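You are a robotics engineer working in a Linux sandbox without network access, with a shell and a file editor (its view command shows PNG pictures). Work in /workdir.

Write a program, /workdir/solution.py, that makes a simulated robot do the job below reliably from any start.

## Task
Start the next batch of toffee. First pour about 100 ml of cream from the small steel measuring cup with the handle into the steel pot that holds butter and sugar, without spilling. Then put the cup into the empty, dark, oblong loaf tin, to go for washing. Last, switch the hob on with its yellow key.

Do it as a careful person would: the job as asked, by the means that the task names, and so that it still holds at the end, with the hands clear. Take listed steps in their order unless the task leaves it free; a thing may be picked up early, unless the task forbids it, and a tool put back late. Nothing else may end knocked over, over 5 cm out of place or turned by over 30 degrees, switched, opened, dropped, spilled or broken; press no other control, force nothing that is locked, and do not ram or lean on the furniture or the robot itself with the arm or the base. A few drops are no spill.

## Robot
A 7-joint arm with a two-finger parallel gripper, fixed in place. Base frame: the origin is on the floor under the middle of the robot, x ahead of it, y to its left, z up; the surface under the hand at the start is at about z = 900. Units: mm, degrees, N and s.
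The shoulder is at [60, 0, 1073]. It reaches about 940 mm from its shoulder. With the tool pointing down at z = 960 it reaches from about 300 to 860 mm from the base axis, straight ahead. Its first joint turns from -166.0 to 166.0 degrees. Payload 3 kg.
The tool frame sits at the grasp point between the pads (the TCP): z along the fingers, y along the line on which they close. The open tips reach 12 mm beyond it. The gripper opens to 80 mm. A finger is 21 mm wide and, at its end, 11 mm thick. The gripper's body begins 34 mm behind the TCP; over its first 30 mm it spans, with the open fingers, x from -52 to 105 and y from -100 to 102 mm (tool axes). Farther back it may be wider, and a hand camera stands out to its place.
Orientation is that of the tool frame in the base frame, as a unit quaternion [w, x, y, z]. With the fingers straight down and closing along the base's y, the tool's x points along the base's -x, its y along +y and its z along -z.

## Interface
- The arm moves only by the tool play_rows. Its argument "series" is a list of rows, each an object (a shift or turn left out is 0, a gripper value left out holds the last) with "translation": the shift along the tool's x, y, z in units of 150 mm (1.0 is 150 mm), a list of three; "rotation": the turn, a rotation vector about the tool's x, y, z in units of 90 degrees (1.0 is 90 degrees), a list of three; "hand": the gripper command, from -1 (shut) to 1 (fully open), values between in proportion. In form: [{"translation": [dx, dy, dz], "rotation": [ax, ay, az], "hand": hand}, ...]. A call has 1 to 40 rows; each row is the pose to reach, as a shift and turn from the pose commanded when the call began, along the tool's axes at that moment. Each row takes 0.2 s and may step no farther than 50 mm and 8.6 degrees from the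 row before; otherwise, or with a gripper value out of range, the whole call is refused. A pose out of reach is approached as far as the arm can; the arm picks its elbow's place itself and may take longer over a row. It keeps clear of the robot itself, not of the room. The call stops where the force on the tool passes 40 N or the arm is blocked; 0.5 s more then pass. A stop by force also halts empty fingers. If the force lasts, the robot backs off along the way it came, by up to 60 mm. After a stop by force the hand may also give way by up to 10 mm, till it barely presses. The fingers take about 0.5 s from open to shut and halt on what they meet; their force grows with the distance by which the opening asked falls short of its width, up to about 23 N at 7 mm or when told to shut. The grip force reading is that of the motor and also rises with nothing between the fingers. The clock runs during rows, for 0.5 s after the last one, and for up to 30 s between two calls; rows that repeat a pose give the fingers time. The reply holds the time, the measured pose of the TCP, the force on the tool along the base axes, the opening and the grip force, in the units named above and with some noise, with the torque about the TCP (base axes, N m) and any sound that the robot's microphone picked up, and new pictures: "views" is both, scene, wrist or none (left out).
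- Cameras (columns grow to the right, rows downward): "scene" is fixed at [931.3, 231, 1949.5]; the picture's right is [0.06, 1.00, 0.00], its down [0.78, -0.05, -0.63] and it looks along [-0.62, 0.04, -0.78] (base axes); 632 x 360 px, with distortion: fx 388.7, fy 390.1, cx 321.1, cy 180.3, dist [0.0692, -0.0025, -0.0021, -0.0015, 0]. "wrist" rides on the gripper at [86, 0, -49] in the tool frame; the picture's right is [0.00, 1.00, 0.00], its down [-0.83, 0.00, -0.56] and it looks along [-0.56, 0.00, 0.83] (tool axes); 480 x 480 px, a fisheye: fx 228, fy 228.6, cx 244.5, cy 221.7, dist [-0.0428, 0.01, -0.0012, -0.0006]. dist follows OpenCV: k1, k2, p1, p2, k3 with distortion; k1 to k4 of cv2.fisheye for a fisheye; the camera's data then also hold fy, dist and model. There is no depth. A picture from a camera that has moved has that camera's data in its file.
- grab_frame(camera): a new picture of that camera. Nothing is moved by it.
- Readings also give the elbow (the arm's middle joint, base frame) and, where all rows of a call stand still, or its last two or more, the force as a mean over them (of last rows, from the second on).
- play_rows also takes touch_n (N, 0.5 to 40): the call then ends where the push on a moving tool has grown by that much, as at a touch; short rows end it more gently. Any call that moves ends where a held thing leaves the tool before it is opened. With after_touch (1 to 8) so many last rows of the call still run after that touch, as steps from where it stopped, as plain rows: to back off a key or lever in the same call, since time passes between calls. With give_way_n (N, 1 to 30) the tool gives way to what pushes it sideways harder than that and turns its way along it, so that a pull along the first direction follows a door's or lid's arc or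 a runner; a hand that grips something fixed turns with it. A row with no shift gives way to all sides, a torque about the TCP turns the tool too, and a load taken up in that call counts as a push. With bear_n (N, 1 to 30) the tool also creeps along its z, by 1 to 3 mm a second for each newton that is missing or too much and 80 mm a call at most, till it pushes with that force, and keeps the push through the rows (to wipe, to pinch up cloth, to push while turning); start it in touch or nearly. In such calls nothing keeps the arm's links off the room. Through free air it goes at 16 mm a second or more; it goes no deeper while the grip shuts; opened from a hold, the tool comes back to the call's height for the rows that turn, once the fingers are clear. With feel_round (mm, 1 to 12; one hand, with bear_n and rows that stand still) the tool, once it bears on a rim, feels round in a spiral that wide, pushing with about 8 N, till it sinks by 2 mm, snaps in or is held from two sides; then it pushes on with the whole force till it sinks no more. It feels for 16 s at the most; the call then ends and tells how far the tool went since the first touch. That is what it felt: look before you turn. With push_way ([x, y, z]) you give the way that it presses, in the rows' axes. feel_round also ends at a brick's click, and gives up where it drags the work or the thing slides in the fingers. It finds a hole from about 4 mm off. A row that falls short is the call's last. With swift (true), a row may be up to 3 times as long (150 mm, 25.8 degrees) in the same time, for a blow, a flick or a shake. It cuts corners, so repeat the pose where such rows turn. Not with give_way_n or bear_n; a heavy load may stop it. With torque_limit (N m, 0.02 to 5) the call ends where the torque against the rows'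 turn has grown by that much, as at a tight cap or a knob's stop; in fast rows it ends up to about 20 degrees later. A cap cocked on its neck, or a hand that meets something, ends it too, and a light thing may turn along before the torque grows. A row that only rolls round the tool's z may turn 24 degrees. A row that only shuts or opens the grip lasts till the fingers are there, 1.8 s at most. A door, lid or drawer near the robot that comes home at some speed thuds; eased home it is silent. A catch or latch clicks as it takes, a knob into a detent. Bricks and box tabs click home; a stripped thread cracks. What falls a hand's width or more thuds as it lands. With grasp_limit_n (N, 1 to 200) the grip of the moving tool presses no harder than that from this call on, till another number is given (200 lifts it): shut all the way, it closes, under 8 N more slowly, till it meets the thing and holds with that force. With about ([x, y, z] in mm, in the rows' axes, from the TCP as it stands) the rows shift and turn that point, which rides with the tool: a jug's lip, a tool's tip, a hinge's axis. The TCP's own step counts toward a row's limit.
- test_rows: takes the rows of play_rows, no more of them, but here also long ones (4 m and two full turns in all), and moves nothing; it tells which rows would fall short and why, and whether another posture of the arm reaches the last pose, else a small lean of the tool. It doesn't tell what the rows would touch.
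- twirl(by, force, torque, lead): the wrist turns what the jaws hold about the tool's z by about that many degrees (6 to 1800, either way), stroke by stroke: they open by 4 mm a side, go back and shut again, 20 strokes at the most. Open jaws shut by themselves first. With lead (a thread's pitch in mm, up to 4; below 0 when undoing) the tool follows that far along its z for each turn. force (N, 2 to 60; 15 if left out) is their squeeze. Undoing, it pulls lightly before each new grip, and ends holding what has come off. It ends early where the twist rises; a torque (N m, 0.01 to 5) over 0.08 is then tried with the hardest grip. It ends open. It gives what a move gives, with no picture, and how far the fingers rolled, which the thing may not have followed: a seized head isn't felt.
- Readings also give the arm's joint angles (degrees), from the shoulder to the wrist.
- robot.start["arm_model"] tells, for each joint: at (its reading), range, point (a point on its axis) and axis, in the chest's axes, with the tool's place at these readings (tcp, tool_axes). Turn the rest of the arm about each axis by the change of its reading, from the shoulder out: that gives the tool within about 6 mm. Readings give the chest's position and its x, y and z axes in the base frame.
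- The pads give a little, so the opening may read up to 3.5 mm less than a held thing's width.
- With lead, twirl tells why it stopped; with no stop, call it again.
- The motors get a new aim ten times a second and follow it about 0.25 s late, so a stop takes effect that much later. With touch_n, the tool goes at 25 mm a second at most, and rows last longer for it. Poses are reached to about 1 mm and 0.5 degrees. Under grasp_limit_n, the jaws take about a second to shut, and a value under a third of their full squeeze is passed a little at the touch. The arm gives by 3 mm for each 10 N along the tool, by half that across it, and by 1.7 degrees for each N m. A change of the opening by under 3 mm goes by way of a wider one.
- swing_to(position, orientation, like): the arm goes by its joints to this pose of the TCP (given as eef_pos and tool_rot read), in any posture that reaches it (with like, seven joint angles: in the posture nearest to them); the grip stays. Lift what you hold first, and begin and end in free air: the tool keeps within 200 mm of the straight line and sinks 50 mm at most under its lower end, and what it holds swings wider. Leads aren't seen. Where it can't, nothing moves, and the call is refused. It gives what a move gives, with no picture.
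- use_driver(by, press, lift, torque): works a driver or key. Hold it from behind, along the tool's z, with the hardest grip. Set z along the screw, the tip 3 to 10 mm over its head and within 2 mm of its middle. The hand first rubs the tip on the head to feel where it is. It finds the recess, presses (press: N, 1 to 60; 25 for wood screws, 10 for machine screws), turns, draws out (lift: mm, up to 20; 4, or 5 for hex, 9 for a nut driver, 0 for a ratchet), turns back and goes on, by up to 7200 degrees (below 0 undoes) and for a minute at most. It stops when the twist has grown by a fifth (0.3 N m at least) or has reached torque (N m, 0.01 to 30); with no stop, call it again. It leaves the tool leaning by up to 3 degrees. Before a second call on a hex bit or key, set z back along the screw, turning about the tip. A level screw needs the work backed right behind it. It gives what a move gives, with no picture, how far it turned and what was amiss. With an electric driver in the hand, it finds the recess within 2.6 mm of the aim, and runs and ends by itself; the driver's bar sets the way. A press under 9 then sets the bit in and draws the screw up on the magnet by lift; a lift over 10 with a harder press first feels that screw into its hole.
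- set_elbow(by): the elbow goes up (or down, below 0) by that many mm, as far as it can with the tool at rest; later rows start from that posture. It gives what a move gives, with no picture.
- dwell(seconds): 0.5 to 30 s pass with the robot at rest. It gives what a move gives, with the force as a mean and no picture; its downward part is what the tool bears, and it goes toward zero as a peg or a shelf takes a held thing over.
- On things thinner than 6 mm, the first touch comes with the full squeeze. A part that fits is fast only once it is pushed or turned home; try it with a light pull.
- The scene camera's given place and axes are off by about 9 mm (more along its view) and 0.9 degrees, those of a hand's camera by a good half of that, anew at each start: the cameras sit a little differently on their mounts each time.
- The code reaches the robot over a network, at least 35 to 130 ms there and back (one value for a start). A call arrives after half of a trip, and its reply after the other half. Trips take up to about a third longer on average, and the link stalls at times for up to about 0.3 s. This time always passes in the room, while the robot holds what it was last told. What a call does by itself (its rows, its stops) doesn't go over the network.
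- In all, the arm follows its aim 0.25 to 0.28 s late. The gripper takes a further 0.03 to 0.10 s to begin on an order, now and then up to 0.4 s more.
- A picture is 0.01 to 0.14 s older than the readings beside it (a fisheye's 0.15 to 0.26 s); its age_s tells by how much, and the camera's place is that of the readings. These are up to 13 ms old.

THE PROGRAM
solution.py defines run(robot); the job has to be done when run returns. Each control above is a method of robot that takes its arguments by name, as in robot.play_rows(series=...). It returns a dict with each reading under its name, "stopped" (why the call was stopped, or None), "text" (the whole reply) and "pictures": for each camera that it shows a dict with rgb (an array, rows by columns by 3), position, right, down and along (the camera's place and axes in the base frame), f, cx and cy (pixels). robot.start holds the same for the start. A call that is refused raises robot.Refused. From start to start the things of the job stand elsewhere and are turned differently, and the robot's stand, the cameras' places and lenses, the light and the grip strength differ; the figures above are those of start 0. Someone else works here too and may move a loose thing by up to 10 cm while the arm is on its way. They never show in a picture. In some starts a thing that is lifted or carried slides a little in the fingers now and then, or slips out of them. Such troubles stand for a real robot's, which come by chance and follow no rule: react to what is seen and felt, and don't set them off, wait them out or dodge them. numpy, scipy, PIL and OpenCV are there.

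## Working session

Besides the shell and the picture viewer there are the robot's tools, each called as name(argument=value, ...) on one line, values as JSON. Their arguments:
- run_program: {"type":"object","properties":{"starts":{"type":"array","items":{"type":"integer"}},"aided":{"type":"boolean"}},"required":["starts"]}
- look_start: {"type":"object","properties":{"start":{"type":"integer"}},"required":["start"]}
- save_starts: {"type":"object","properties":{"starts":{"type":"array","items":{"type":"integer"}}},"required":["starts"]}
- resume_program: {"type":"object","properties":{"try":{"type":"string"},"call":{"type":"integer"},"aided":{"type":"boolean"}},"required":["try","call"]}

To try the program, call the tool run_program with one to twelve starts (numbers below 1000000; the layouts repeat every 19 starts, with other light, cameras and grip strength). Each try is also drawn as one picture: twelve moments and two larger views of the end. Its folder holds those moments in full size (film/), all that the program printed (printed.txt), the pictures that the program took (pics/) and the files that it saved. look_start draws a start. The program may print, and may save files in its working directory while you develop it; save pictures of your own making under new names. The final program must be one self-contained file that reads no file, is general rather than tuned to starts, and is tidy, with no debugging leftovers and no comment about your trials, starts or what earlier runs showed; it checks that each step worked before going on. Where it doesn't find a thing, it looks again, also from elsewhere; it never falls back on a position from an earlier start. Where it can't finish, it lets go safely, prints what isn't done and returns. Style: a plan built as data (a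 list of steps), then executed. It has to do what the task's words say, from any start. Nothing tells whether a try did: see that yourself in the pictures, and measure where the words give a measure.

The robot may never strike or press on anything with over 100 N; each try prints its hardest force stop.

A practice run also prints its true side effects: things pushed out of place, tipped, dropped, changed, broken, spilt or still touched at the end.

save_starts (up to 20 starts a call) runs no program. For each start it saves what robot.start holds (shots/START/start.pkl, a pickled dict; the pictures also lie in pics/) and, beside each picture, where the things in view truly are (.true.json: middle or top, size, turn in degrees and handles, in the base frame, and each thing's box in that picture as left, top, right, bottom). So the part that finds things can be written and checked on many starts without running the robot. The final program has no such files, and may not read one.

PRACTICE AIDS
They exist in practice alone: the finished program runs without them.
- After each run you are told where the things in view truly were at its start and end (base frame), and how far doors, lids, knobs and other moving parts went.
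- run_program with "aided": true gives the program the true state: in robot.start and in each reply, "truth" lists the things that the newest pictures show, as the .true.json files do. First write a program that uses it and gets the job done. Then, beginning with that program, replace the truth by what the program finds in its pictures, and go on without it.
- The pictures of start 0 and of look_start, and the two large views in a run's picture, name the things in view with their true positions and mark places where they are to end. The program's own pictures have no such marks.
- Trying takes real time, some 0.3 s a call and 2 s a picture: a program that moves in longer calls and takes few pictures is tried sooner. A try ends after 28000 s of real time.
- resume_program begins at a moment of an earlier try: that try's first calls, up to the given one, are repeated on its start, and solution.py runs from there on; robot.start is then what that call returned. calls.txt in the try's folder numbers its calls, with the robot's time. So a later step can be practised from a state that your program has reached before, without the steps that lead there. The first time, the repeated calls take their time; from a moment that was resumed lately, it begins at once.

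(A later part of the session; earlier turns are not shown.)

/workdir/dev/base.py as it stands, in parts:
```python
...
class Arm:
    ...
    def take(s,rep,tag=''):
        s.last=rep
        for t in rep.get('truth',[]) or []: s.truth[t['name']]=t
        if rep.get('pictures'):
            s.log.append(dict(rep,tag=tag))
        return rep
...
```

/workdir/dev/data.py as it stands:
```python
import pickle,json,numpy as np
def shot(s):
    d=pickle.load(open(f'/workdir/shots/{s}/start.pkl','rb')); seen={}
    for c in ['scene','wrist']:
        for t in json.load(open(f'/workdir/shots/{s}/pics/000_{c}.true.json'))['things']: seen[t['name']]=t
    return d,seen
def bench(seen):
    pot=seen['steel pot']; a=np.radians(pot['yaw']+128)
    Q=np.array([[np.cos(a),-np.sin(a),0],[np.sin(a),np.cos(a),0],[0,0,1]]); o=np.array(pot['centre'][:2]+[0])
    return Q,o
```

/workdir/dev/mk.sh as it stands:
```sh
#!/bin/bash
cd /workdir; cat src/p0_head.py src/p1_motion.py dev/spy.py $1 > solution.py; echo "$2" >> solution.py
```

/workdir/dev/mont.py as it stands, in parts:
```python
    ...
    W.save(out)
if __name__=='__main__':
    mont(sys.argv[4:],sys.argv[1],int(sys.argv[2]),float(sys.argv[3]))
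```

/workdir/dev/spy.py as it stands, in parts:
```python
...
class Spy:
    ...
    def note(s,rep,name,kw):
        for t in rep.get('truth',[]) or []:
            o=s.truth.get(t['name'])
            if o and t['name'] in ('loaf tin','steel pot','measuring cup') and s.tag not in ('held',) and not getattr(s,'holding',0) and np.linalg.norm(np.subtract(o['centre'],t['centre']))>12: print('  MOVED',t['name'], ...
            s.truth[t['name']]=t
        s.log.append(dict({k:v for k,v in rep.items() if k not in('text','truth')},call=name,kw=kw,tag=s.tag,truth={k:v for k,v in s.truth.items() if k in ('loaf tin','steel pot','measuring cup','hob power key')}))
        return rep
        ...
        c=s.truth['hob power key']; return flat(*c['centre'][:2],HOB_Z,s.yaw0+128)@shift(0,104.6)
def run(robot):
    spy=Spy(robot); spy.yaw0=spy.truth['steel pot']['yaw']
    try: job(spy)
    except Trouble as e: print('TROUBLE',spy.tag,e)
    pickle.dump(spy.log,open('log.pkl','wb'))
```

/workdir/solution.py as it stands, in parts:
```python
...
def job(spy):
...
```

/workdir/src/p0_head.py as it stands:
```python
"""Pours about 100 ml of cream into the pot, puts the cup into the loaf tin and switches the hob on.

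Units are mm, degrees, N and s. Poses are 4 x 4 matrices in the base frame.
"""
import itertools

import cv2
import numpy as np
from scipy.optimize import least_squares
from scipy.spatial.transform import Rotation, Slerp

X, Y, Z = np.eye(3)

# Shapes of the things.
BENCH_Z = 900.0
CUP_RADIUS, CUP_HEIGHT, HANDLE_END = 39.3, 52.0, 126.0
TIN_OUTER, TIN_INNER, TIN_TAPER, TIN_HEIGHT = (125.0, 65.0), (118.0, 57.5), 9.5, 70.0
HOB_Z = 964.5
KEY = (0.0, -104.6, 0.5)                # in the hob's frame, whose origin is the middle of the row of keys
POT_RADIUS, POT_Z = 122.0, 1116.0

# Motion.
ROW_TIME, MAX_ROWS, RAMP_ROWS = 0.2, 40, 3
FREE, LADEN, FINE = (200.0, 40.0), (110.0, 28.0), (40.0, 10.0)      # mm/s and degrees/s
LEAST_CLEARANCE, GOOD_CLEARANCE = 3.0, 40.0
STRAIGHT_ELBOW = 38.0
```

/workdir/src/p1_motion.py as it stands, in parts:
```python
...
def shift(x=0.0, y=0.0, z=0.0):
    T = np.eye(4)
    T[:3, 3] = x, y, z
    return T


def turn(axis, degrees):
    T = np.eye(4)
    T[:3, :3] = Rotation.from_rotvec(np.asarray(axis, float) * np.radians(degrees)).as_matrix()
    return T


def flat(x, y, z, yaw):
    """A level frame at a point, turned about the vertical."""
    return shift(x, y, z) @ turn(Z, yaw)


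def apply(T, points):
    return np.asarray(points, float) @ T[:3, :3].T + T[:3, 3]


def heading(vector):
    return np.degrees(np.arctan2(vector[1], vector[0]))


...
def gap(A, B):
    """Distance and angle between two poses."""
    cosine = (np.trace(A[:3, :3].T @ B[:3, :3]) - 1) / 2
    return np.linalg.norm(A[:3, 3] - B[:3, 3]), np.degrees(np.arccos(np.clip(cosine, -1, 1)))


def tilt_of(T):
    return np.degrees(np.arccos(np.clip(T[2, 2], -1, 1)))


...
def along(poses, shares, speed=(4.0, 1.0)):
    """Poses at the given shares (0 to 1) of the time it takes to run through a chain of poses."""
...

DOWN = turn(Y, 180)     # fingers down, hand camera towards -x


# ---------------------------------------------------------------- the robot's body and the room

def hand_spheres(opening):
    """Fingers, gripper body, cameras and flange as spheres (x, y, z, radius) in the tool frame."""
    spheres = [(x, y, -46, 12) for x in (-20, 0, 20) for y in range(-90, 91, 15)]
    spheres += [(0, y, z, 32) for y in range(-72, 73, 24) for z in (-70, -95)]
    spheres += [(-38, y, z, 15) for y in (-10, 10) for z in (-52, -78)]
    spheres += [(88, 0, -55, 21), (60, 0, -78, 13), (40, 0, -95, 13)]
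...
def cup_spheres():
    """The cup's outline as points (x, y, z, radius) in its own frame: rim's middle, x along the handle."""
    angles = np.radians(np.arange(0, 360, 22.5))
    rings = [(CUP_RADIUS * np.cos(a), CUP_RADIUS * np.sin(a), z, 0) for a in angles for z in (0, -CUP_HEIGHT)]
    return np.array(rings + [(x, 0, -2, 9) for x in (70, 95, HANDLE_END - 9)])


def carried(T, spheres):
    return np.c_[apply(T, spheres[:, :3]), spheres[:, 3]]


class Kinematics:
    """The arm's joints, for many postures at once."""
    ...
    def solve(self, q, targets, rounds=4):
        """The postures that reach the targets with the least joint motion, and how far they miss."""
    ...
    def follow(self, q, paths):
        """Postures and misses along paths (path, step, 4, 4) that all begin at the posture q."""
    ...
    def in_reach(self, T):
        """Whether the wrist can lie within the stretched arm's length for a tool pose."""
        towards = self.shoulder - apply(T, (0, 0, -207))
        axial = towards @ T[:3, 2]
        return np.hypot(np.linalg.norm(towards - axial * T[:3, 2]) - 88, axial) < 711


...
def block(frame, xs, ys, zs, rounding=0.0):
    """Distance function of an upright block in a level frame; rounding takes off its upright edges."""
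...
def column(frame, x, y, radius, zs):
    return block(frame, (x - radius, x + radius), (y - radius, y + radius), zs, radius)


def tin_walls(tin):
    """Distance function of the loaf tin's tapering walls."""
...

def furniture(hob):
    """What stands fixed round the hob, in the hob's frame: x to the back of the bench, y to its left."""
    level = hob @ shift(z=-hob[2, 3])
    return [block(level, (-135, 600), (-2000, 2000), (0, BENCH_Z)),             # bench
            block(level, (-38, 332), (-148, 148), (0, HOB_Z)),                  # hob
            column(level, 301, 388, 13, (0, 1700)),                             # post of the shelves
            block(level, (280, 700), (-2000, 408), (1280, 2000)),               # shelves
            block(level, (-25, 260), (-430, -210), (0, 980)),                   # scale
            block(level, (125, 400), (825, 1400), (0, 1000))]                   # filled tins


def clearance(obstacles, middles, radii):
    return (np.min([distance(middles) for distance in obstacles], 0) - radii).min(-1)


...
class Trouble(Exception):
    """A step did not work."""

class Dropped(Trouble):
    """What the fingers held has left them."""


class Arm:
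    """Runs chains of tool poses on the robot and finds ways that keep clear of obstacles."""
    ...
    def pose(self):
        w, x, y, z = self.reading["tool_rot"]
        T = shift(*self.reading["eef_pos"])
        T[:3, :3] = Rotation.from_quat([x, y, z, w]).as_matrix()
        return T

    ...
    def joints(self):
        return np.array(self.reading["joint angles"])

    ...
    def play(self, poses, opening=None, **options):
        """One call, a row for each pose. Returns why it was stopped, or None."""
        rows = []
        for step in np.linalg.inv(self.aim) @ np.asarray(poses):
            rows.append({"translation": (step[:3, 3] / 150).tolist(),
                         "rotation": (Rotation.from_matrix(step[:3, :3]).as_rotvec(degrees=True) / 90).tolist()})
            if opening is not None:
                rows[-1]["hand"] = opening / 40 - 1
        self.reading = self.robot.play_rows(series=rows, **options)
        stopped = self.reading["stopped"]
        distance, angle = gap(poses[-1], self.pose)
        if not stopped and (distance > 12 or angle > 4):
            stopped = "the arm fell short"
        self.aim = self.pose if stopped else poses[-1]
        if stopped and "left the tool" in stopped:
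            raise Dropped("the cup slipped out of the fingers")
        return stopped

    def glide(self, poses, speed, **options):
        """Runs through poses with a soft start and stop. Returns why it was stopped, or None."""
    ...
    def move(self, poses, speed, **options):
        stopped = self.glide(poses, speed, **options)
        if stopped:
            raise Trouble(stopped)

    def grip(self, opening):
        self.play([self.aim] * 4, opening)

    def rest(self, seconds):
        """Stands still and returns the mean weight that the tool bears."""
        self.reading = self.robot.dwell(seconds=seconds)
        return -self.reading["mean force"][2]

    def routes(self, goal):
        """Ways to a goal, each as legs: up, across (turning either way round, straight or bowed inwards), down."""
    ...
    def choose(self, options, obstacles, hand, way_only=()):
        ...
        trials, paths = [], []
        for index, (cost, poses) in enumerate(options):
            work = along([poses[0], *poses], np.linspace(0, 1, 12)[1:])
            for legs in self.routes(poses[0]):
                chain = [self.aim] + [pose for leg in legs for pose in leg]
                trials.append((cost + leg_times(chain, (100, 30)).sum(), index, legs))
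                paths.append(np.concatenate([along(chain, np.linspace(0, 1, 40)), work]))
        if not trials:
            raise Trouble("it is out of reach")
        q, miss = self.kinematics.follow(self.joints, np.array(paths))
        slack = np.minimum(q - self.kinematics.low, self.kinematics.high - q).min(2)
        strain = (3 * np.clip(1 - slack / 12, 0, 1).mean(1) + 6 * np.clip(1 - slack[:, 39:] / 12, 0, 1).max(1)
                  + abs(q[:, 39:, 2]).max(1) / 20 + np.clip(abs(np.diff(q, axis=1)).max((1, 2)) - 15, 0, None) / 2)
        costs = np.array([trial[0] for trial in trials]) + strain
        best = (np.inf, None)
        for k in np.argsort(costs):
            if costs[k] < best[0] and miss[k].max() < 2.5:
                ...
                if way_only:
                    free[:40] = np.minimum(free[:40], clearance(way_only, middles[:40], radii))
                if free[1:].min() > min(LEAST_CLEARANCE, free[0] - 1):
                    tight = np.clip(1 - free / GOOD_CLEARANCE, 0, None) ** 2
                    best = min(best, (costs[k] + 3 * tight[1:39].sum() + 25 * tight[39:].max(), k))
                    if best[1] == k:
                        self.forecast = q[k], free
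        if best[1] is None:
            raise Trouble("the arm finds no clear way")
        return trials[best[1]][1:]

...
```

View /tmp/m.png

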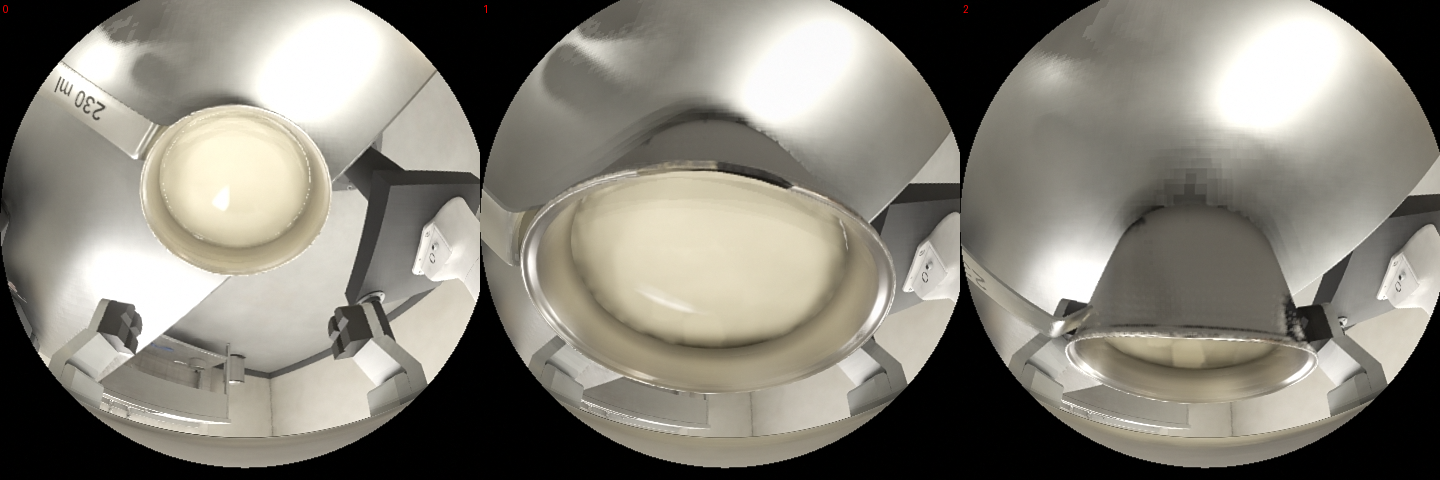

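```bash
cd /workdir
python3 - <<'E'
s=open('src/p0_head.py').read()
s=s[:s.index('# Motion.')]+'''# Motion.
ROW_TIME, MAX_ROWS, RAMP_ROWS = 0.2, 40, 3
FREE, LADEN, FINE, CREEP = (200.0, 40.0), (110.0, 28.0), (40.0, 10.0), (15.0, 5.0)      # mm/s and degrees/s
LEAST_CLEARANCE, GOOD_CLEARANCE = 2.5, 40.0
STRAIGHT_ELBOW = 38.0

# Grasping and pouring.
OPEN, GRASP_DEPTH, RUN_IN, HOVER = 80.0, 16.0, 30.0, 60.0
PORTION, CREAM_WEIGHT = 100.0, 0.0098                                   # ml, and N for each ml
TILTS, HOLDS = (28, 36, 43, 52, 62, 71, 90), (126, 97, 77, 47, 24, 13, 0)   # ml that the cup keeps at a tilt
'''
open('src/p0_head.py','w').write(s)
s=open('src/p1_motion.py').read()
s=s.replace('''class Dropped(Trouble):''','''class NoWay(Trouble):
    """The arm cannot get to any of the poses that would do."""


class Dropped(Trouble):''').replace('raise Trouble("it is out of reach")','raise NoWay("it is out of reach")').replace('raise Trouble("the arm finds no clear way")','raise NoWay("the arm finds no clear way")')
open('src/p1_motion.py','w').write(s)
E
cat > src/p4_job.py <<'E'


# ---------------------------------------------------------------- the job

HIGH_VIEWS = ((20, 330), (90, 300), (170, 280))     # how far the hand stands short of a target, and above it
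NEAR_VIEWS = ((10, 170), (80, 170), (160, 170))
LADEN_VIEWS = ((-60, 210), (0, 230), (70, 250), (140, 260))


def bowl_grasps():
    """Tool poses in the cup's frame, each with the pose beside the bowl from which the fingers run in.

    The bowl all but fills the open fingers, so they come down beside it and go round it from the side. They close
    askew to the handle, so that both they and the handle fit into the tin.
    """
    grasps = [turn(Z, yaw) @ shift(z=-GRASP_DEPTH) @ DOWN for yaw in (130, -130, 50, -50)]
    return [(grasp, grasp @ shift(-RUN_IN * np.sign(grasp[0, 0]))) for grasp in grasps]


class Job:
    """What is known of the things, and the steps of the job."""

    def __init__(self, robot):
        self.arm = Arm(robot)
        self.eyes = Eyes(robot)
        self.hob = self.pot = self.tin = self.cup = None
        self.held = None            # the cup's pose in the tool frame
        self.poured = 0.0

    # ------------------------------------------------------------ getting about and looking

    def obstacles(self):
        pot = self.hob @ shift(*POT_PLACE) if self.pot is None else self.pot
        found = furniture(self.hob) + pot_walls(pot)
        return found if self.tin is None else found + [tin_walls(self.tin)]

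    def load(self):
        """The spheres that cover the hand and what it holds."""
        hand = hand_spheres(self.arm.opening)
        return hand if self.held is None else np.r_[hand, carried(self.held, cup_spheres())]

    def go(self, options):
        """Travels to the best option, high over whatever may stand on the bench."""
        loose = block(self.hob, (-135, 400), (150, 900), (-100, 25))
        speed = FREE if self.held is None else LADEN
        return self.arm.travel(options, self.obstacles(), self.load(), speed, way_only=[loose])

    def view(self):
        self.arm.play([self.arm.aim], views="wrist")
        return self.eyes.view(self.arm.reading["pictures"]["wrist"], self.arm.pose, self.load())

    def look(self, target, stands, yaws=(0, 30, -30, 60, -60, 100, -100, 140, -140, 180)):
        """Goes where the hand camera has a point before it and takes a picture."""
        outwards = heading(target - self.arm.kinematics.shoulder)
        upright = DOWN if self.held is None else levelled(self.held)
        options = [(2 * rank + abs(yaw) / 40, [flat(*target, outwards + yaw) @ shift(-short, 0, above) @ upright])
                   for rank, (short, above) in enumerate(stands) for yaw in yaws]
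        self.go([option for option in options if self.arm.kinematics.in_reach(option[1][0])])
        return self.view()

    def seek(self, name, find, targets, stands):
        """Looks at one target after the other, from two sides if need be, until the thing is found."""
        for yaws, target in itertools.product(((0, 30, -30, 100, -100, 150, -150), (65, -65, 125, -125)), targets):
            with contextlib.suppress(NoWay):
                pose = find(self.look(target, stands, yaws))
                if pose is not None:
                    return pose
        raise Trouble(f"the {name} is nowhere to be seen")

    def bench_spots(self):
        return list(apply(self.hob, [(60, y, -20) for y in (430, 680, 220)]))

    def find_cup(self):
        """Finds the cup from high up, then makes sure of it from nearby."""
        def find(view):
            return self.eyes.cup(view, self.hob)
        rough = find(self.view())
        if rough is None:
            rough = self.seek("cup", find, self.bench_spots(), HIGH_VIEWS)
        self.cup = self.seek("cup", find, [rough[:3, 3], *self.bench_spots()], NEAR_VIEWS)

    def find_tin(self, stands):
        last_seen = [] if self.tin is None else [self.tin[:3, 3]]
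        self.tin = self.seek("tin", lambda view: self.eyes.tin(view, self.hob), last_seen + self.bench_spots(), stands)

    def find_pot(self):
        middle = apply(self.hob, POT_PLACE)
        self.pot = self.seek("pot", lambda view: self.eyes.pot(view, self.hob), [middle], ((130, 190), (200, 170)))

    # ------------------------------------------------------------ the steps

    def survey(self):
        """Finds the hob, measures on it how the hand camera sits, and finds the pot and the tin."""
        self.arm.grip(OPEN)
        self.hob = self.first_sight_of_hob()
        views = []
        for stands, yaws in (([(60, 320)], (0, 20, -20)), ([(50, 170)], (-50, -35)), ([(50, 170)], (50, 35))):
            views.append(self.look(self.hob[:3, 3], stands, yaws))
            self.hob = self.eyes.calibrate(views, self.hob)
        self.pot = self.eyes.pot(views[0], self.hob)
        if self.pot is None:
            self.find_pot()
        self.find_tin(HIGH_VIEWS)

    def first_sight_of_hob(self):
        """The hob's rough pose from the first pictures, or else from a sweep with the hand close to the robot."""
        hob = self.eyes.hob(self.eyes.first_views(self.arm.pose, self.load()))
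        for azimuth in (30, 0, -30, 60):
            if hob is None:
                self.arm.travel([(0, [turn(Z, azimuth) @ shift(400, 0, 1350) @ DOWN])],
                                [block(np.eye(4), (-2000, 2000), (-2000, 2000), (0, 1200))], self.load(), FREE)
                hob = self.eyes.hob([self.view()])
        if hob is None:
            raise Trouble("the hob is nowhere to be seen")
        return hob

    def pick_up(self):
        """Takes the cup round its bowl, in the way that will let it go into the tin best."""
        self.arm.grip(OPEN)
        self.find_cup()
        grasps = bowl_grasps()
        costs = [min([cost for cost, _ in self.places_in_tin(np.linalg.inv(grasp))], default=60) for grasp, _ in grasps]
        for _ in range(4):
            grasp, beside = grasps[self.go([
                (cost + 2 * (grasp[0, 0] < 0), [self.cup @ T for T in (grasp @ shift(-RUN_IN, 0, -HOVER), beside, grasp)])
                for cost, (grasp, beside) in zip(costs, grasps)])]
            expected, self.cup = self.cup, self.eyes.cup(self.view(), self.hob)
            if self.cup is None:
                self.find_cup()
            elif max(gap(expected, self.cup)) < 8:
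                break
        else:
            raise Trouble("the cup does not stay where it is seen")
        self.arm.move([self.cup @ beside @ shift(z=-HOVER + 20)], FINE)
        if self.arm.glide([self.cup @ beside], FINE, touch_n=4) or self.arm.glide([self.cup @ grasp], CREEP, touch_n=6):
            raise Trouble("the fingers met something beside the cup")
        self.arm.grip(0)
        if self.arm.opening < 2 * CUP_RADIUS - 6:
            raise Trouble("the fingers missed the cup")
        self.held = np.linalg.inv(grasp)
        self.check_hold()
        if abs(self.held[0, 3]) > 8:
            raise Trouble("the fingers are off the cup's middle")
        self.arm.move([shift(z=110) @ self.arm.aim], FINE)

    def check_hold(self):
        """Takes note of how far the cup has slid and tipped in the fingers."""
        if self.arm.opening < 2 * CUP_RADIUS - 12:
            raise Dropped("the cup is no longer in the fingers")
        self.held = self.eyes.held_cup(self.view(), self.held)

    def pouring_pose(self, yaw, short, tilt):
        """The tool's pose with the cup tipped away from the hand camera, its lip over the pot."""
        upright = levelled(self.held)
        lip = apply(upright @ self.held, (0, 0, 0)) + CUP_RADIUS * X
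        T = turn(Z, yaw) @ turn(Y, tilt) @ shift(*-lip) @ upright
        load = carried(T, self.load())
        x, y, _ = self.pot[:3, 3] - short * self.hob[:3, 0] - 10 * turn(Z, yaw)[:3, 0]
        return shift(x, y, POT_Z + 22 - min(load[:, 2] - load[:, 3])) @ T

    def pour(self):
        """Tips the cup over the pot in stages, weighing it after each, until the portion has left it."""
        if self.poured > PORTION - 8:
            return
        ways = [(yaw, short) for yaw in range(0, 360, 30) for short in (5, 30)]
        ways = [way for way in ways if all(self.arm.kinematics.in_reach(self.pouring_pose(*way, t)) for t in (0, 80))]
        way = ways[self.go([(way[1] / 15, [self.pouring_pose(*way, t) for t in range(0, 81, 16)]) for way in ways])]
        self.check_hold()

        def tip(start, end, speed):
            self.arm.move([self.pouring_pose(*way, t) for t in np.linspace(start, end, 6)], speed)
        self.arm.move([self.pouring_pose(*way, 0)], FINE)
        before, tilt = self.arm.rest(25) + self.poured * CREAM_WEIGHT, 0.0
        wanted = np.interp(PORTION - self.poured, np.subtract(HOLDS[0], HOLDS), TILTS) - 10
        while self.poured < PORTION - 5 and tilt < TILTS[-1]:
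            tip(tilt, wanted, (50, 6))
            self.arm.rest(2)
            tilt, self.poured = wanted, (before - self.arm.rest(20)) / CREAM_WEIGHT
            keep = np.interp(tilt, TILTS, HOLDS) - (PORTION - self.poured)
            wanted = np.interp(keep, HOLDS[::-1], TILTS[::-1])
        tip(tilt, 0, (70, 15))
        self.arm.rest(2)
        print(f"poured {self.poured:.0f} ml by weight")
        if self.poured < 0.8 * PORTION:
            raise Trouble("the cup held too little cream")

    def places_in_tin(self, held):
        """Tool poses (with costs) that stand the cup in the tin, leaning towards the robot where it is far."""
        outwards = turn(Z, heading(self.tin[:3, 3] - self.arm.kinematics.shoulder))[:3, 0]
        walls, hand, found = [tin_walls(self.tin)], hand_spheres(OPEN), []
        for end, x, skew, lean in itertools.product((0, 180), (-20, -35, -50), (0, 10, -10), range(0, 31, 5)):
            cup = self.tin @ turn(Z, end) @ shift(x) @ turn(Z, skew)
            cup[:3, :3] = turn(np.cross(outwards, Z), lean)[:3, :3] @ cup[:3, :3]
            cup = shift(*-18 * np.sin(np.radians(lean)) * outwards) @ cup
            cup[2, 3] += TIN_FLOOR_Z - carried(cup, cup_spheres())[:, 2].min()
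            T = cup @ np.linalg.inv(held)
            if self.arm.kinematics.in_reach(T):
                spheres = np.r_[carried(cup, cup_spheres()), carried(T, hand)]
                free = clearance(walls, spheres[:, :3], spheres[:, 3])
                if free > LEAST_CLEARANCE:
                    found.append((lean / 3 + 2 * max(0, 6 - free) + abs(skew) / 20, end, T))
        found.sort(key=lambda place: place[0])
        return [(cost, T) for side in (0, 180) for cost, _, T in [p for p in found if p[1] == side][:8]]

    def put_in_tin(self):
        """Stands the cup on the tin's floor, lets go, and looks whether it is there."""
        for _ in range(4):
            self.find_tin(LADEN_VIEWS)
            self.check_hold()
            places = self.places_in_tin(self.held)
            place = places[self.go([(cost, [shift(z=110) @ T, shift(z=6) @ T]) for cost, T in places])][1]
            seen = self.eyes.tin_again(self.view(), self.tin)
            if seen is not None:
                place, self.tin = seen @ np.linalg.inv(self.tin) @ place, seen
                break
        else:
            raise Trouble("the tin does not stay where it is seen")
        self.arm.move([shift(z=95) @ place], FINE)
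        self.arm.glide([shift(z=-6) @ place], CREEP, touch_n=2.5)
        if self.arm.pose[2, 3] > place[2, 3] + 20:
            raise Trouble("the cup met something on its way into the tin")
        self.let_go()
        self.seek("cup in the tin", lambda view: self.eyes.cup_in_tin(view, self.tin), [self.tin[:3, 3]], NEAR_VIEWS)

    def let_go(self):
        self.arm.grip(OPEN)
        self.held = None
        self.arm.move([self.arm.aim @ shift(z=-35)], CREEP)
        self.arm.move([shift(z=70) @ self.arm.aim], FINE)

    def pressing_poses(self):
        """Shut fingers on the yellow key, leaning away from the pot, whose handle hangs over it."""
        key = apply(self.hob, KEY)
        corners = np.array([(x, y, 12) for x in (-9, 9) for y in (-9, 9)], float)
        poses = []
        for side, lean, roll in itertools.product((0, -30), (20, 30), (0, -45, 45, 180)):
            T = turn(Z, heading(self.hob[:3, 0]) + side) @ turn(Y, -lean) @ turn(Z, roll) @ DOWN
            tips = apply(T, corners)
            middle = np.average(tips, 0, np.exp((tips[:, 2].min() - tips[:, 2]) / 1.5))
            poses.append((abs(roll) / 45, shift(*key - (*middle[:2], tips[:, 2].min())) @ T))
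        return poses

    def switch_on(self):
        """Presses the yellow key, and again only if the display has not changed."""
        self.arm.grip(0)
        for force in (6, 10, 15):
            before = self.look(self.hob[:3, 3], NEAR_VIEWS[1:], (0, 20, -20))
            stand = self.arm.aim
            self.hob = self.eyes.calibrate([before], self.hob)
            poses = self.pressing_poses()
            press = poses[self.go([(cost, [shift(z=60) @ T, shift(z=25) @ T]) for cost, T in poses])][1]
            self.arm.move([shift(z=8) @ press], FINE)
            self.arm.glide([shift(z=-6) @ press], (5, 5), touch_n=force)
            clicked = "click" in str(self.arm.reading.get("heard"))
            self.arm.move([shift(z=60) @ press], FINE)
            self.go([(0, [stand])])
            if self.eyes.display_changed(before, self.view(), self.hob):
                return
            if clicked:
                raise Trouble("the key clicked but the display shows no change")
        raise Trouble("the key does not answer")
E
cat >> src/p1_motion.py <<'E'
E
python3 - <<'E'
s=open('/workdir/src/p1_motion.py').read()
s=s.replace('''DOWN = turn(Y, 180)     # fingers down, hand camera towards -x
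''','''DOWN = turn(Y, 180)     # fingers down, hand camera towards -x


def levelled(held):
    """The tool's orientation, close to DOWN, in which a cup held like this is level."""
    cup_up = DOWN[:3, :3] @ held[:3, 2]
    T = np.eye(4)
    T[:3, :3] = Rotation.align_vectors([Z], [cup_up])[0].as_matrix()
    return T @ DOWN
''')
s=s.replace('''def furniture(hob):''','''def pot_walls(pot):
    """The pot and its handles, which lie along x."""
    return [column(pot, 0, 0, POT_RADIUS + 1, (-200, 0)), block(pot, (-186, 186), (-48, 48), (-18, 2), 25)]


def furniture(hob):''')
open('/workdir/src/p1_motion.py','w').write(s)
s=open('/workdir/src/p0_head.py').read()
s=s.replace('import itertools','import contextlib\nimport itertools').replace('POT_RADIUS, POT_Z = 122.0, 1116.0','POT_RADIUS, POT_Z = 122.0, 1116.0\nPOT_PLACE = (181.0, 0.0, POT_Z - HOB_Z)  # the middle of the cooking zone, at the height of the rim').replace('HOB_Z = 964.5','TIN_FLOOR_Z, HOB_Z = 904.0, 964.5')
open('/workdir/src/p0_head.py','w').write(s)
s=open('/workdir/dev/spy.py').read()
open('/workdir/dev/spy0.py','w').write(s[:s.index('def run(robot)')])
E
cat > dev/stub.py <<'E'
class Eyes:
    def __init__(s,robot): s.spy=robot
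    def view(s,pic,pose,load): return pose
    def first_views(s,pose,load): return []
    def hob(s,views): return s.spy.hob()
    def calibrate(s,views,hob): return s.spy.hob()
    def pot(s,v,hob): return s.spy.pot()
    def tin(s,v,hob): return s.spy.tin()
    def cup(s,v,hob): return s.spy.cup()
    def tin_again(s,v,tin):
        t=s.spy.tin(); return t if max(gap(t,tin))<8 else None
    def cup_in_tin(s,v,tin): return 1
    def display_changed(s,a,b,hob): return True
    def held_cup(s,pose,held):
        c=s.spy.truth['measuring cup']; P=np.linalg.inv(pose); a=apply(P,c['centre']); h=apply(P,c['handles'][0])
        def f(x):
            T=shift(*x[:3])@turn(Y,x[3])@turn(Z,x[4])@held
            return np.r_[apply(T,(43.5,0,-26))-a,apply(T,(92,0,-2))-h,(apply(T,(0,0,0))[1])*2]
        x=least_squares(f,np.zeros(5)).x; T=shift(*x[:3])@turn(Y,x[3])@turn(Z,x[4])@held
        print('  held',T[:3,3].round().tolist(),x[3:].round().tolist(),'tilt',c['tilt']); return T
def run(robot):
    spy=Spy(robot); spy.yaw0=spy.truth['steel pot']['yaw']; job=Job(spy)
    try:
        for name in ('survey','pick_up','pour','put_in_tin','switch_on'):
            spy.tag=name; spy.holding=name in('pour','put_in_tin'); getattr(job,name)()
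            if name=='pour': print('  w',[l['mean force'][2] for l in spy.log if l['call']=='dwell' and l['kw']['seconds']>5])
            if name=='put_in_tin': c=spy.truth['measuring cup']; print('  in tin',c['tilt'],c['foot_top_z'],(np.linalg.inv(spy.tin())@spy.cup())[:2,3].round())
    except Trouble as e: print('TROUBLE',spy.tag,e)
    pickle.dump(spy.log,open('log.pkl','wb'))
E
sed -i "s/not getattr(s,'holding',0) and/not (t['name']=='measuring cup' and (getattr(s,'holding',0) or t['centre'][2]>935)) and/" dev/spy0.py
cat src/p0_head.py src/p1_motion.py src/p4_job.py dev/spy0.py dev/stub.py > solution.py
cat > dev/fake.py <<'E'
"""Kinematic stand-in for the robot, to test the planning offline."""
import sys,copy,time; sys.path.insert(0,'/workdir/dev')
from data import *
exec(''.join(open(f'/workdir/{f}').read() for f in ('src/p0_head.py','src/p1_motion.py','src/p4_job.py')))
class Fake:
    Refused=Exception
    def __init__(s,d):
        s.start=d; s.k=Kinematics(d); s.q=np.array(d['joint angles']); s.T=Arm(s).pose; s.o=80; s.t=0; s.trace=[]; s.w=1.94; s.path=0
    def rep(s,**kw):
        x,y,z,w=Rotation.from_matrix(s.T[:3,:3]).as_quat()
        return {'eef_pos':s.T[:3,3].tolist(),'tool_rot':[w,x,y,z],'joint angles':s.q.tolist(),'opening':s.o,'stopped':None,'pictures':{'wrist':None},'mean force':[0,0,-s.w],'t':s.t,**kw}
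    def play_rows(s,series,**kw):
        T0=s.T; prev=T0; assert len(series)<=40
        for r in series:
            S=shift(*np.multiply(r['translation'],150)); S[:3,:3]=Rotation.from_rotvec(np.multiply(r['rotation'],90),degrees=True).as_matrix(); T=T0@S
            g=gap(prev,T); assert g[0]<=50 and g[1]<=8.6,g; prev=T
            q,m=s.k.solve(s.q[None],T[None],8); s.q=q[0]
            if m[0]>4: print('   MISS',m[0].round(),s.q.round())
            if 'hand' in r: s.o=(r['hand']+1)*40; s.o=78 if (s.o==0 and T[2,3]<945) else s.o
            if s.job.held is not None:
                s.w=min(s.w,0.7+0.0098*np.interp(tilt_of(T@s.job.held),TILTS,HOLDS)); s.path+=g[0]
        s.T=T; s.t+=0.2*len(series)+0.6
        return s.rep()
    def dwell(s,seconds): s.t+=seconds; return s.rep()
class Eyes:
    def __init__(s,robot): s.w=robot.world
    def view(s,*a): return None
    def first_views(s,*a): return []
    def hob(s,*a): return s.w['hob']
    calibrate=hob
    def pot(s,*a): return s.w['pot']
    def tin(s,*a): return s.w['tin']
    tin_again=cup_in_tin=tin
    def cup(s,*a): return s.w['cup']
    def display_changed(s,*a): return True
    def held_cup(s,v,held): return held
def world(t):
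    p=t['steel pot']; c=t['measuring cup']; n=t['loaf tin']; pot=flat(*p['centre'][:2],1116,p['yaw'])
    return dict(pot=pot,hob=flat(*p['centre'][:2],HOB_Z,p['yaw']+128)@shift(-181),tin=flat(*n['centre'][:2],970,n['yaw']),cup=flat(*c['centre'][:2],952,c['yaw'])@shift(-43.5))
def trial(d,w,label):
    r=Fake(d); r.world=w; job=r.job=Job(r); out=[]; t0=time.process_time()
    tr=job.arm.travel
    def travel(*a,**k):
        i=tr(*a,**k); q,f=job.arm.forecast; out.append(f'{i}:{f[1:40].min():.0f}/{f[39:].min():.0f}'); return i
    job.arm.travel=travel; lg=job.let_go
    def let_go(): out.append(f'lean{tilt_of(job.arm.aim@job.held):.0f}'); lg()
    job.let_go=let_go
    try:
        for name in ('survey','pick_up','pour','put_in_tin','switch_on'): out.append('|'); getattr(job,name)()
    except Trouble as e: out.append(f'TROUBLE {name} {e}')
    print(label,' '.join(out),f't{r.t:.0f} path{r.path:.0f} cpu{time.process_time()-t0:.0f}',flush=True)
_print=print
def print(*a,**k):
    if not str(a[0]).startswith('poured'): _print(*a,**k)
if __name__=='__main__':
    for s in map(int,sys.argv[1:]):
        d,t=shot(s); trial(d,world(t),s)
E
export OMP_NUM_THREADS=1 OPENBLAS_NUM_THREADS=1; (python3 dev/fake.py 0 1 2 3 4 5 6 7 8 9 > /tmp/a.txt 2>&1 & python3 dev/fake.py 10 11 12 13 14 15 16 17 18 > /tmp/b.txt 2>&1; wait); cat /tmp/a.txt /tmp/b.txt
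```

```text
0 | 0:160/160 1:13/13 1:20/32 0:70/166 | 0:64/64 TROUBLE pick_up the arm finds no clear way t29 path0 cpu7
1 | 0:161/161 1:14/14 1:21/30 0:67/172 | 0:120/120 TROUBLE pick_up the arm finds no clear way t29 path0 cpu7
2 | 0:160/160 1:13/13 1:20/32 0:70/166 | 0:66/66 TROUBLE pick_up the arm finds no clear way t30 path0 cpu7
3 | 0:160/160 1:12/12 1:19/33 0:73/174 | 0:120/120 TROUBLE pick_up the arm finds no clear way t28 path0 cpu6
4 | 0:160/160 1:13/13 1:21/31 0:68/169 | 0:120/120 TROUBLE pick_up the arm finds no clear way t28 path0 cpu6
5 | 0:160/160 1:13/13 1:21/31 12:73/223 | 0:120/120 TROUBLE pick_up the arm finds no clear way t29 path0 cpu6
6 | 0:161/161 1:15/15 1:19/28 0:64/164 | 0:120/120 TROUBLE pick_up the arm finds no clear way t23 path0 cpu7
7 | 0:160/160 1:12/12 1:19/33 0:73/176 | 0:80/80 TROUBLE pick_up the arm finds no clear way t28 path0 cpu6
8 | 0:160/160 1:12/12 1:19/33 0:73/176 | 3:79/79 TROUBLE pick_up the arm finds no clear way t28 path0 cpu6
9 | 0:160/160 1:12/12 1:19/33 0:73/174 | 0:120/120 TROUBLE pick_up the arm finds no clear way t30 path0 cpu5
10 | 0:102/158 1:8/8 1:17/38 0:85/159 | 0:120/120 TROUBLE pick_up the arm finds no clear way t29 path0 cpu7
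11 | 0:161/161 1:16/16 1:19/28 0:64/164 | 3:85/85 TROUBLE pick_up the arm finds no clear way t23 path0 cpu6
12 | 0:157/157 1:4/4 0:17/37 0:86/188 | 0:120/120 TROUBLE pick_up the arm finds no clear way t29 path0 cpu7
13 | 0:160/160 1:12/12 1:19/33 0:73/176 | 7:90/90 TROUBLE pick_up the arm finds no clear way t28 path0 cpu7
14 | 0:160/160 1:12/12 1:19/33 0:73/176 | 0:101/101 TROUBLE pick_up the arm finds no clear way t30 path0 cpu7
15 | 0:160/160 1:12/12 1:19/33 0:73/176 | 0:52/52 TROUBLE pick_up the arm finds no clear way t30 path0 cpu7
16 | 0:161/161 1:15/15 1:19/28 0:64/164 | 0:120/120 TROUBLE pick_up the arm finds no clear way t24 path0 cpu7
17 | 0:161/161 1:16/16 1:20/27 0:63/166 | 0:54/54 TROUBLE pick_up the arm finds no clear way t24 path0 cpu5
18 | 0:160/160 1:13/13 1:20/32 0:70/166 | 0:120/120 TROUBLE pick_up the arm finds no clear way t28 path0 cpu5
```

```bash
cd /workdir; sed -i 's/OPEN, GRASP_DEPTH, RUN_IN, HOVER = 80.0, 16.0, 30.0, 60.0/OPEN, GRASP_DEPTH, RUN_IN, HOVER = 80.0, 16.0, 30.0, 75.0/' src/p0_head.py; sed -i 's/(\[(50, 170)\], (-50, -35)), (\[(50, 170)\], (50, 35))/([(110, 180)], (-45, -30)), ([(110, 180)], (45, 30))/' src/p4_job.py
export OMP_NUM_THREADS=1 OPENBLAS_NUM_THREADS=1; (python3 dev/fake.py 0 1 2 3 4 5 6 7 8 9 > /tmp/a.txt 2>&1 & python3 dev/fake.py 10 11 12 13 14 15 16 17 18 > /tmp/b.txt 2>&1; wait); cat /tmp/a.txt /tmp/b.txt
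```

```text
0 | 0:160/160 1:73/73 1:70/87 0:121/166 | 0:64/64 1:9/6 | 17:20/20 | 0:37/154 9:24/10 lean0 2:40/138 | 0:103/103 4:15/15 0:19/103 t208 path1476 cpu25
1 | 0:161/161 1:75/75 1:72/86 0:116/172 | 0:120/120 0:9/9 | 0:20/20 | 0:35/100 2:24/7 lean15 1:44/80 | 0:76/104 4:15/15 0:21/104 t217 path1871 cpu21
2 | 0:160/160 1:73/73 1:70/87 0:121/166 | 0:66/66 1:9/9 | 17:20/20 | 1:33/54 11:24/10 lean0 0:40/70 | 0:65/103 4:15/15 0:19/103 t220 path1605 cpu21
3 | 0:160/160 1:71/71 1:69/87 0:127/174 | 0:120/120 1:9/9 | 13:20/20 | 0:23/53 3:24/8 lean5 0:37/74 | 0:80/103 4:15/15 0:20/103 t214 path1727 cpu18
4 | 0:160/160 1:74/74 1:71/86 0:118/169 | 0:120/120 0:9/9 | 1:20/20 | 0:35/100 0:24/6 lean20 0:48/93 | 0:87/104 4:15/15 0:20/104 t218 path1913 cpu18
5 | 0:160/160 1:74/74 1:71/86 12:125/223 | 0:120/120 2:9/9 | 3:18/18 | 21:21/179 TROUBLE put_in_tin it is out of reach t153 path1177 cpu12
6 | 0:161/161 1:76/76 1:74/85 0:110/164 | 0:120/120 TROUBLE pick_up the arm finds no clear way t22 path0 cpu7
7 | 0:160/160 1:71/71 1:69/87 0:127/176 | 0:80/80 1:9/9 | 1:20/20 | 1:38/154 4:24/10 lean0 0:40/138 | 0:102/103 4:15/15 0:20/103 t207 path1626 cpu21
8 | 0:160/160 1:71/71 1:69/87 0:126/176 | 3:79/79 TROUBLE pick_up the arm finds no clear way t22 path0 cpu6
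9 | 0:160/160 1:71/71 1:69/87 0:127/174 | 0:120/120 1:9/9 | 13:20/20 | 0:23/204 10:24/9 lean5 0:42/138 | 0:102/103 4:15/15 0:20/103 t207 path1638 cpu19
10 | 0:102/158 1:65/65 1:62/87 0:136/159 | 0:120/120 1:9/9 | 19:20/20 | 6:25/84 10:24/10 lean0 1:40/79 | 0:29/93 4:15/15 0:18/93 t212 path1754 cpu23
11 | 0:161/161 1:76/76 1:74/85 0:110/164 | 3:85/85 TROUBLE pick_up the arm finds no clear way t22 path0 cpu5
12 | 0:157/157 1:59/59 1:55/83 0:132/188 | 0:120/120 1:9/9 | TROUBLE pour it is out of reach t44 path110 cpu8
13 | 0:160/160 1:71/71 1:69/87 0:126/176 | 7:90/90 1:9/9 | 1:20/20 | 0:36/122 0:24/8 lean0 1:40/57 | 0:52/103 4:15/15 0:20/103 t212 path1833 cpu20
14 | 0:160/160 1:71/71 1:69/87 0:126/176 | 0:101/101 0:9/9 | 1:20/20 | 2:35/93 4:24/10 lean0 2:40/82 | 0:84/103 4:15/15 0:20/103 t213 path1550 cpu23
15 | 0:160/160 1:71/71 1:69/87 0:127/176 | 0:52/52 0:9/9 | 1:20/20 | 0:37/109 4:24/10 lean0 0:40/138 | 0:101/103 4:15/15 0:20/103 t210 path1539 cpu20
16 | 0:161/161 1:76/76 1:74/85 0:110/164 | 0:120/120 1:9/9 | 1:20/20 | 0:35/98 TROUBLE put_in_tin it is out of reach t158 path1325 cpu15
17 | 0:161/161 1:77/77 1:75/84 0:108/166 | 0:54/54 0:9/9 | 1:9/20 | 2:39/194 3:24/10 lean0 0:40/138 | 0:106/106 4:15/15 0:21/106 t207 path1750 cpu20
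18 | 0:160/160 1:73/73 1:70/87 0:121/166 | 0:120/120 0:9/9 | 3:20/20 | 0:39/154 4:24/10 lean0 1:40/138 | 0:103/103 4:15/15 0:19/103 t211 path1712 cpu24
```

```bash
cd /workdir; cat > /tmp/dbg.py <<'E'
import sys; sys.path.insert(0,'/workdir/dev')
from fake import *
import fake
for s in (6,8,11):
    d,t=shot(s); r=Fake(d); r.world=world(t); job=r.job=Job(r); job.survey(); job.find_cup(); arm=job.arm
    print(s,arm.joints.round())
    for grasp,beside in bowl_grasps():
        poses=[job.cup @ T for T in (grasp @ shift(-RUN_IN, 0, -HOVER), beside, grasp)]
        work = along([poses[0], *poses], np.linspace(0, 1, 12)[1:])
        res=[]
        for legs in arm.routes(poses[0]):
            chain=[arm.aim]+[p for l in legs for p in l]
            q,m=arm.kinematics.follow(arm.joints,np.concatenate([along(chain,np.linspace(0,1,40)),work])[None])
            mid,rad=arm.kinematics.spheres(q[0],job.load())
            res.append((m.max().round(),[clearance([o],mid[39:],rad).min().round() for o in job.obstacles()],q[0,-1].round()))
        b=min(res,key=lambda r:r[0]); print('  ',b[0],np.array(b[1]),b[2])
E
OMP_NUM_THREADS=1 python3 /tmp/dbg.py
```

```text
6 [ 73.  -1.  -1. 112.  -0.  69.   0.]
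   0.0 [ 24. 127. 180. 199. 484. 366. 180. 208.   0.] [ 73.  13.  -1. 123.   0.  44. -11.]
   0.0 [ 24. 130. 194. 239. 487. 355. 184. 231.   0.] [  73.   13.   -2.  123.    1.   44. -112.]
   0.0 [ 24. 130. 170. 200. 473. 356. 196. 233.   1.] [ 73.  13.  -1. 123.   0.  44.  68.]
   0.0 [ 24. 127. 174. 218. 472. 364. 175. 215.  -0.] [  77.   13.   -5.  123.    2.   44. -192.]
8 [65. 21. -2. 82.  1. 77. -0.]
   0.0 [ 24. 208. -18.  31. 481. 273. 232. 210. 106.] [ 61.  46.   3.  70.  -2.  64. -36.]
   0.0 [ 24. 199. -11.  54. 467. 262. 224. 204.  97.] [  53.   46.   14.   70.  -11.   65. -132.]
   0.0 [ 24. 199.   3.  -1. 490. 264. 214. 174.  98.] [68. 46. -8. 70.  6. 64. 40.]
   0.0 [ 24. 196. -18.  31. 428. 262. 211. 182. 105.] [  42.   50.   33.   69.  -27.   68. -205.]
11 [ 80.  22. -19.  82.   7.  77.  -4.]
   0.0 [ 24. 107.  -8.  -1. 442. 357. 132. 103.  49.] [ 80.  48. -23.  70.  19.  66.  40.]
   0.0 [ 24. 118. -27.  13. 435. 360. 141. 142.  30.] [ 71.  46. -10.  71.   8.  64. -55.]
   0.0 [ 24. 158. -24.  31. 477. 327. 163. 118.  33.] [ 86.  50. -34.  70.  27.  68. 116.]
   0.0 [ 24. 108. -14.  42. 406. 347. 133. 119.  49.] [  65.   45.   -1.   71.    1.   64. -132.]
```

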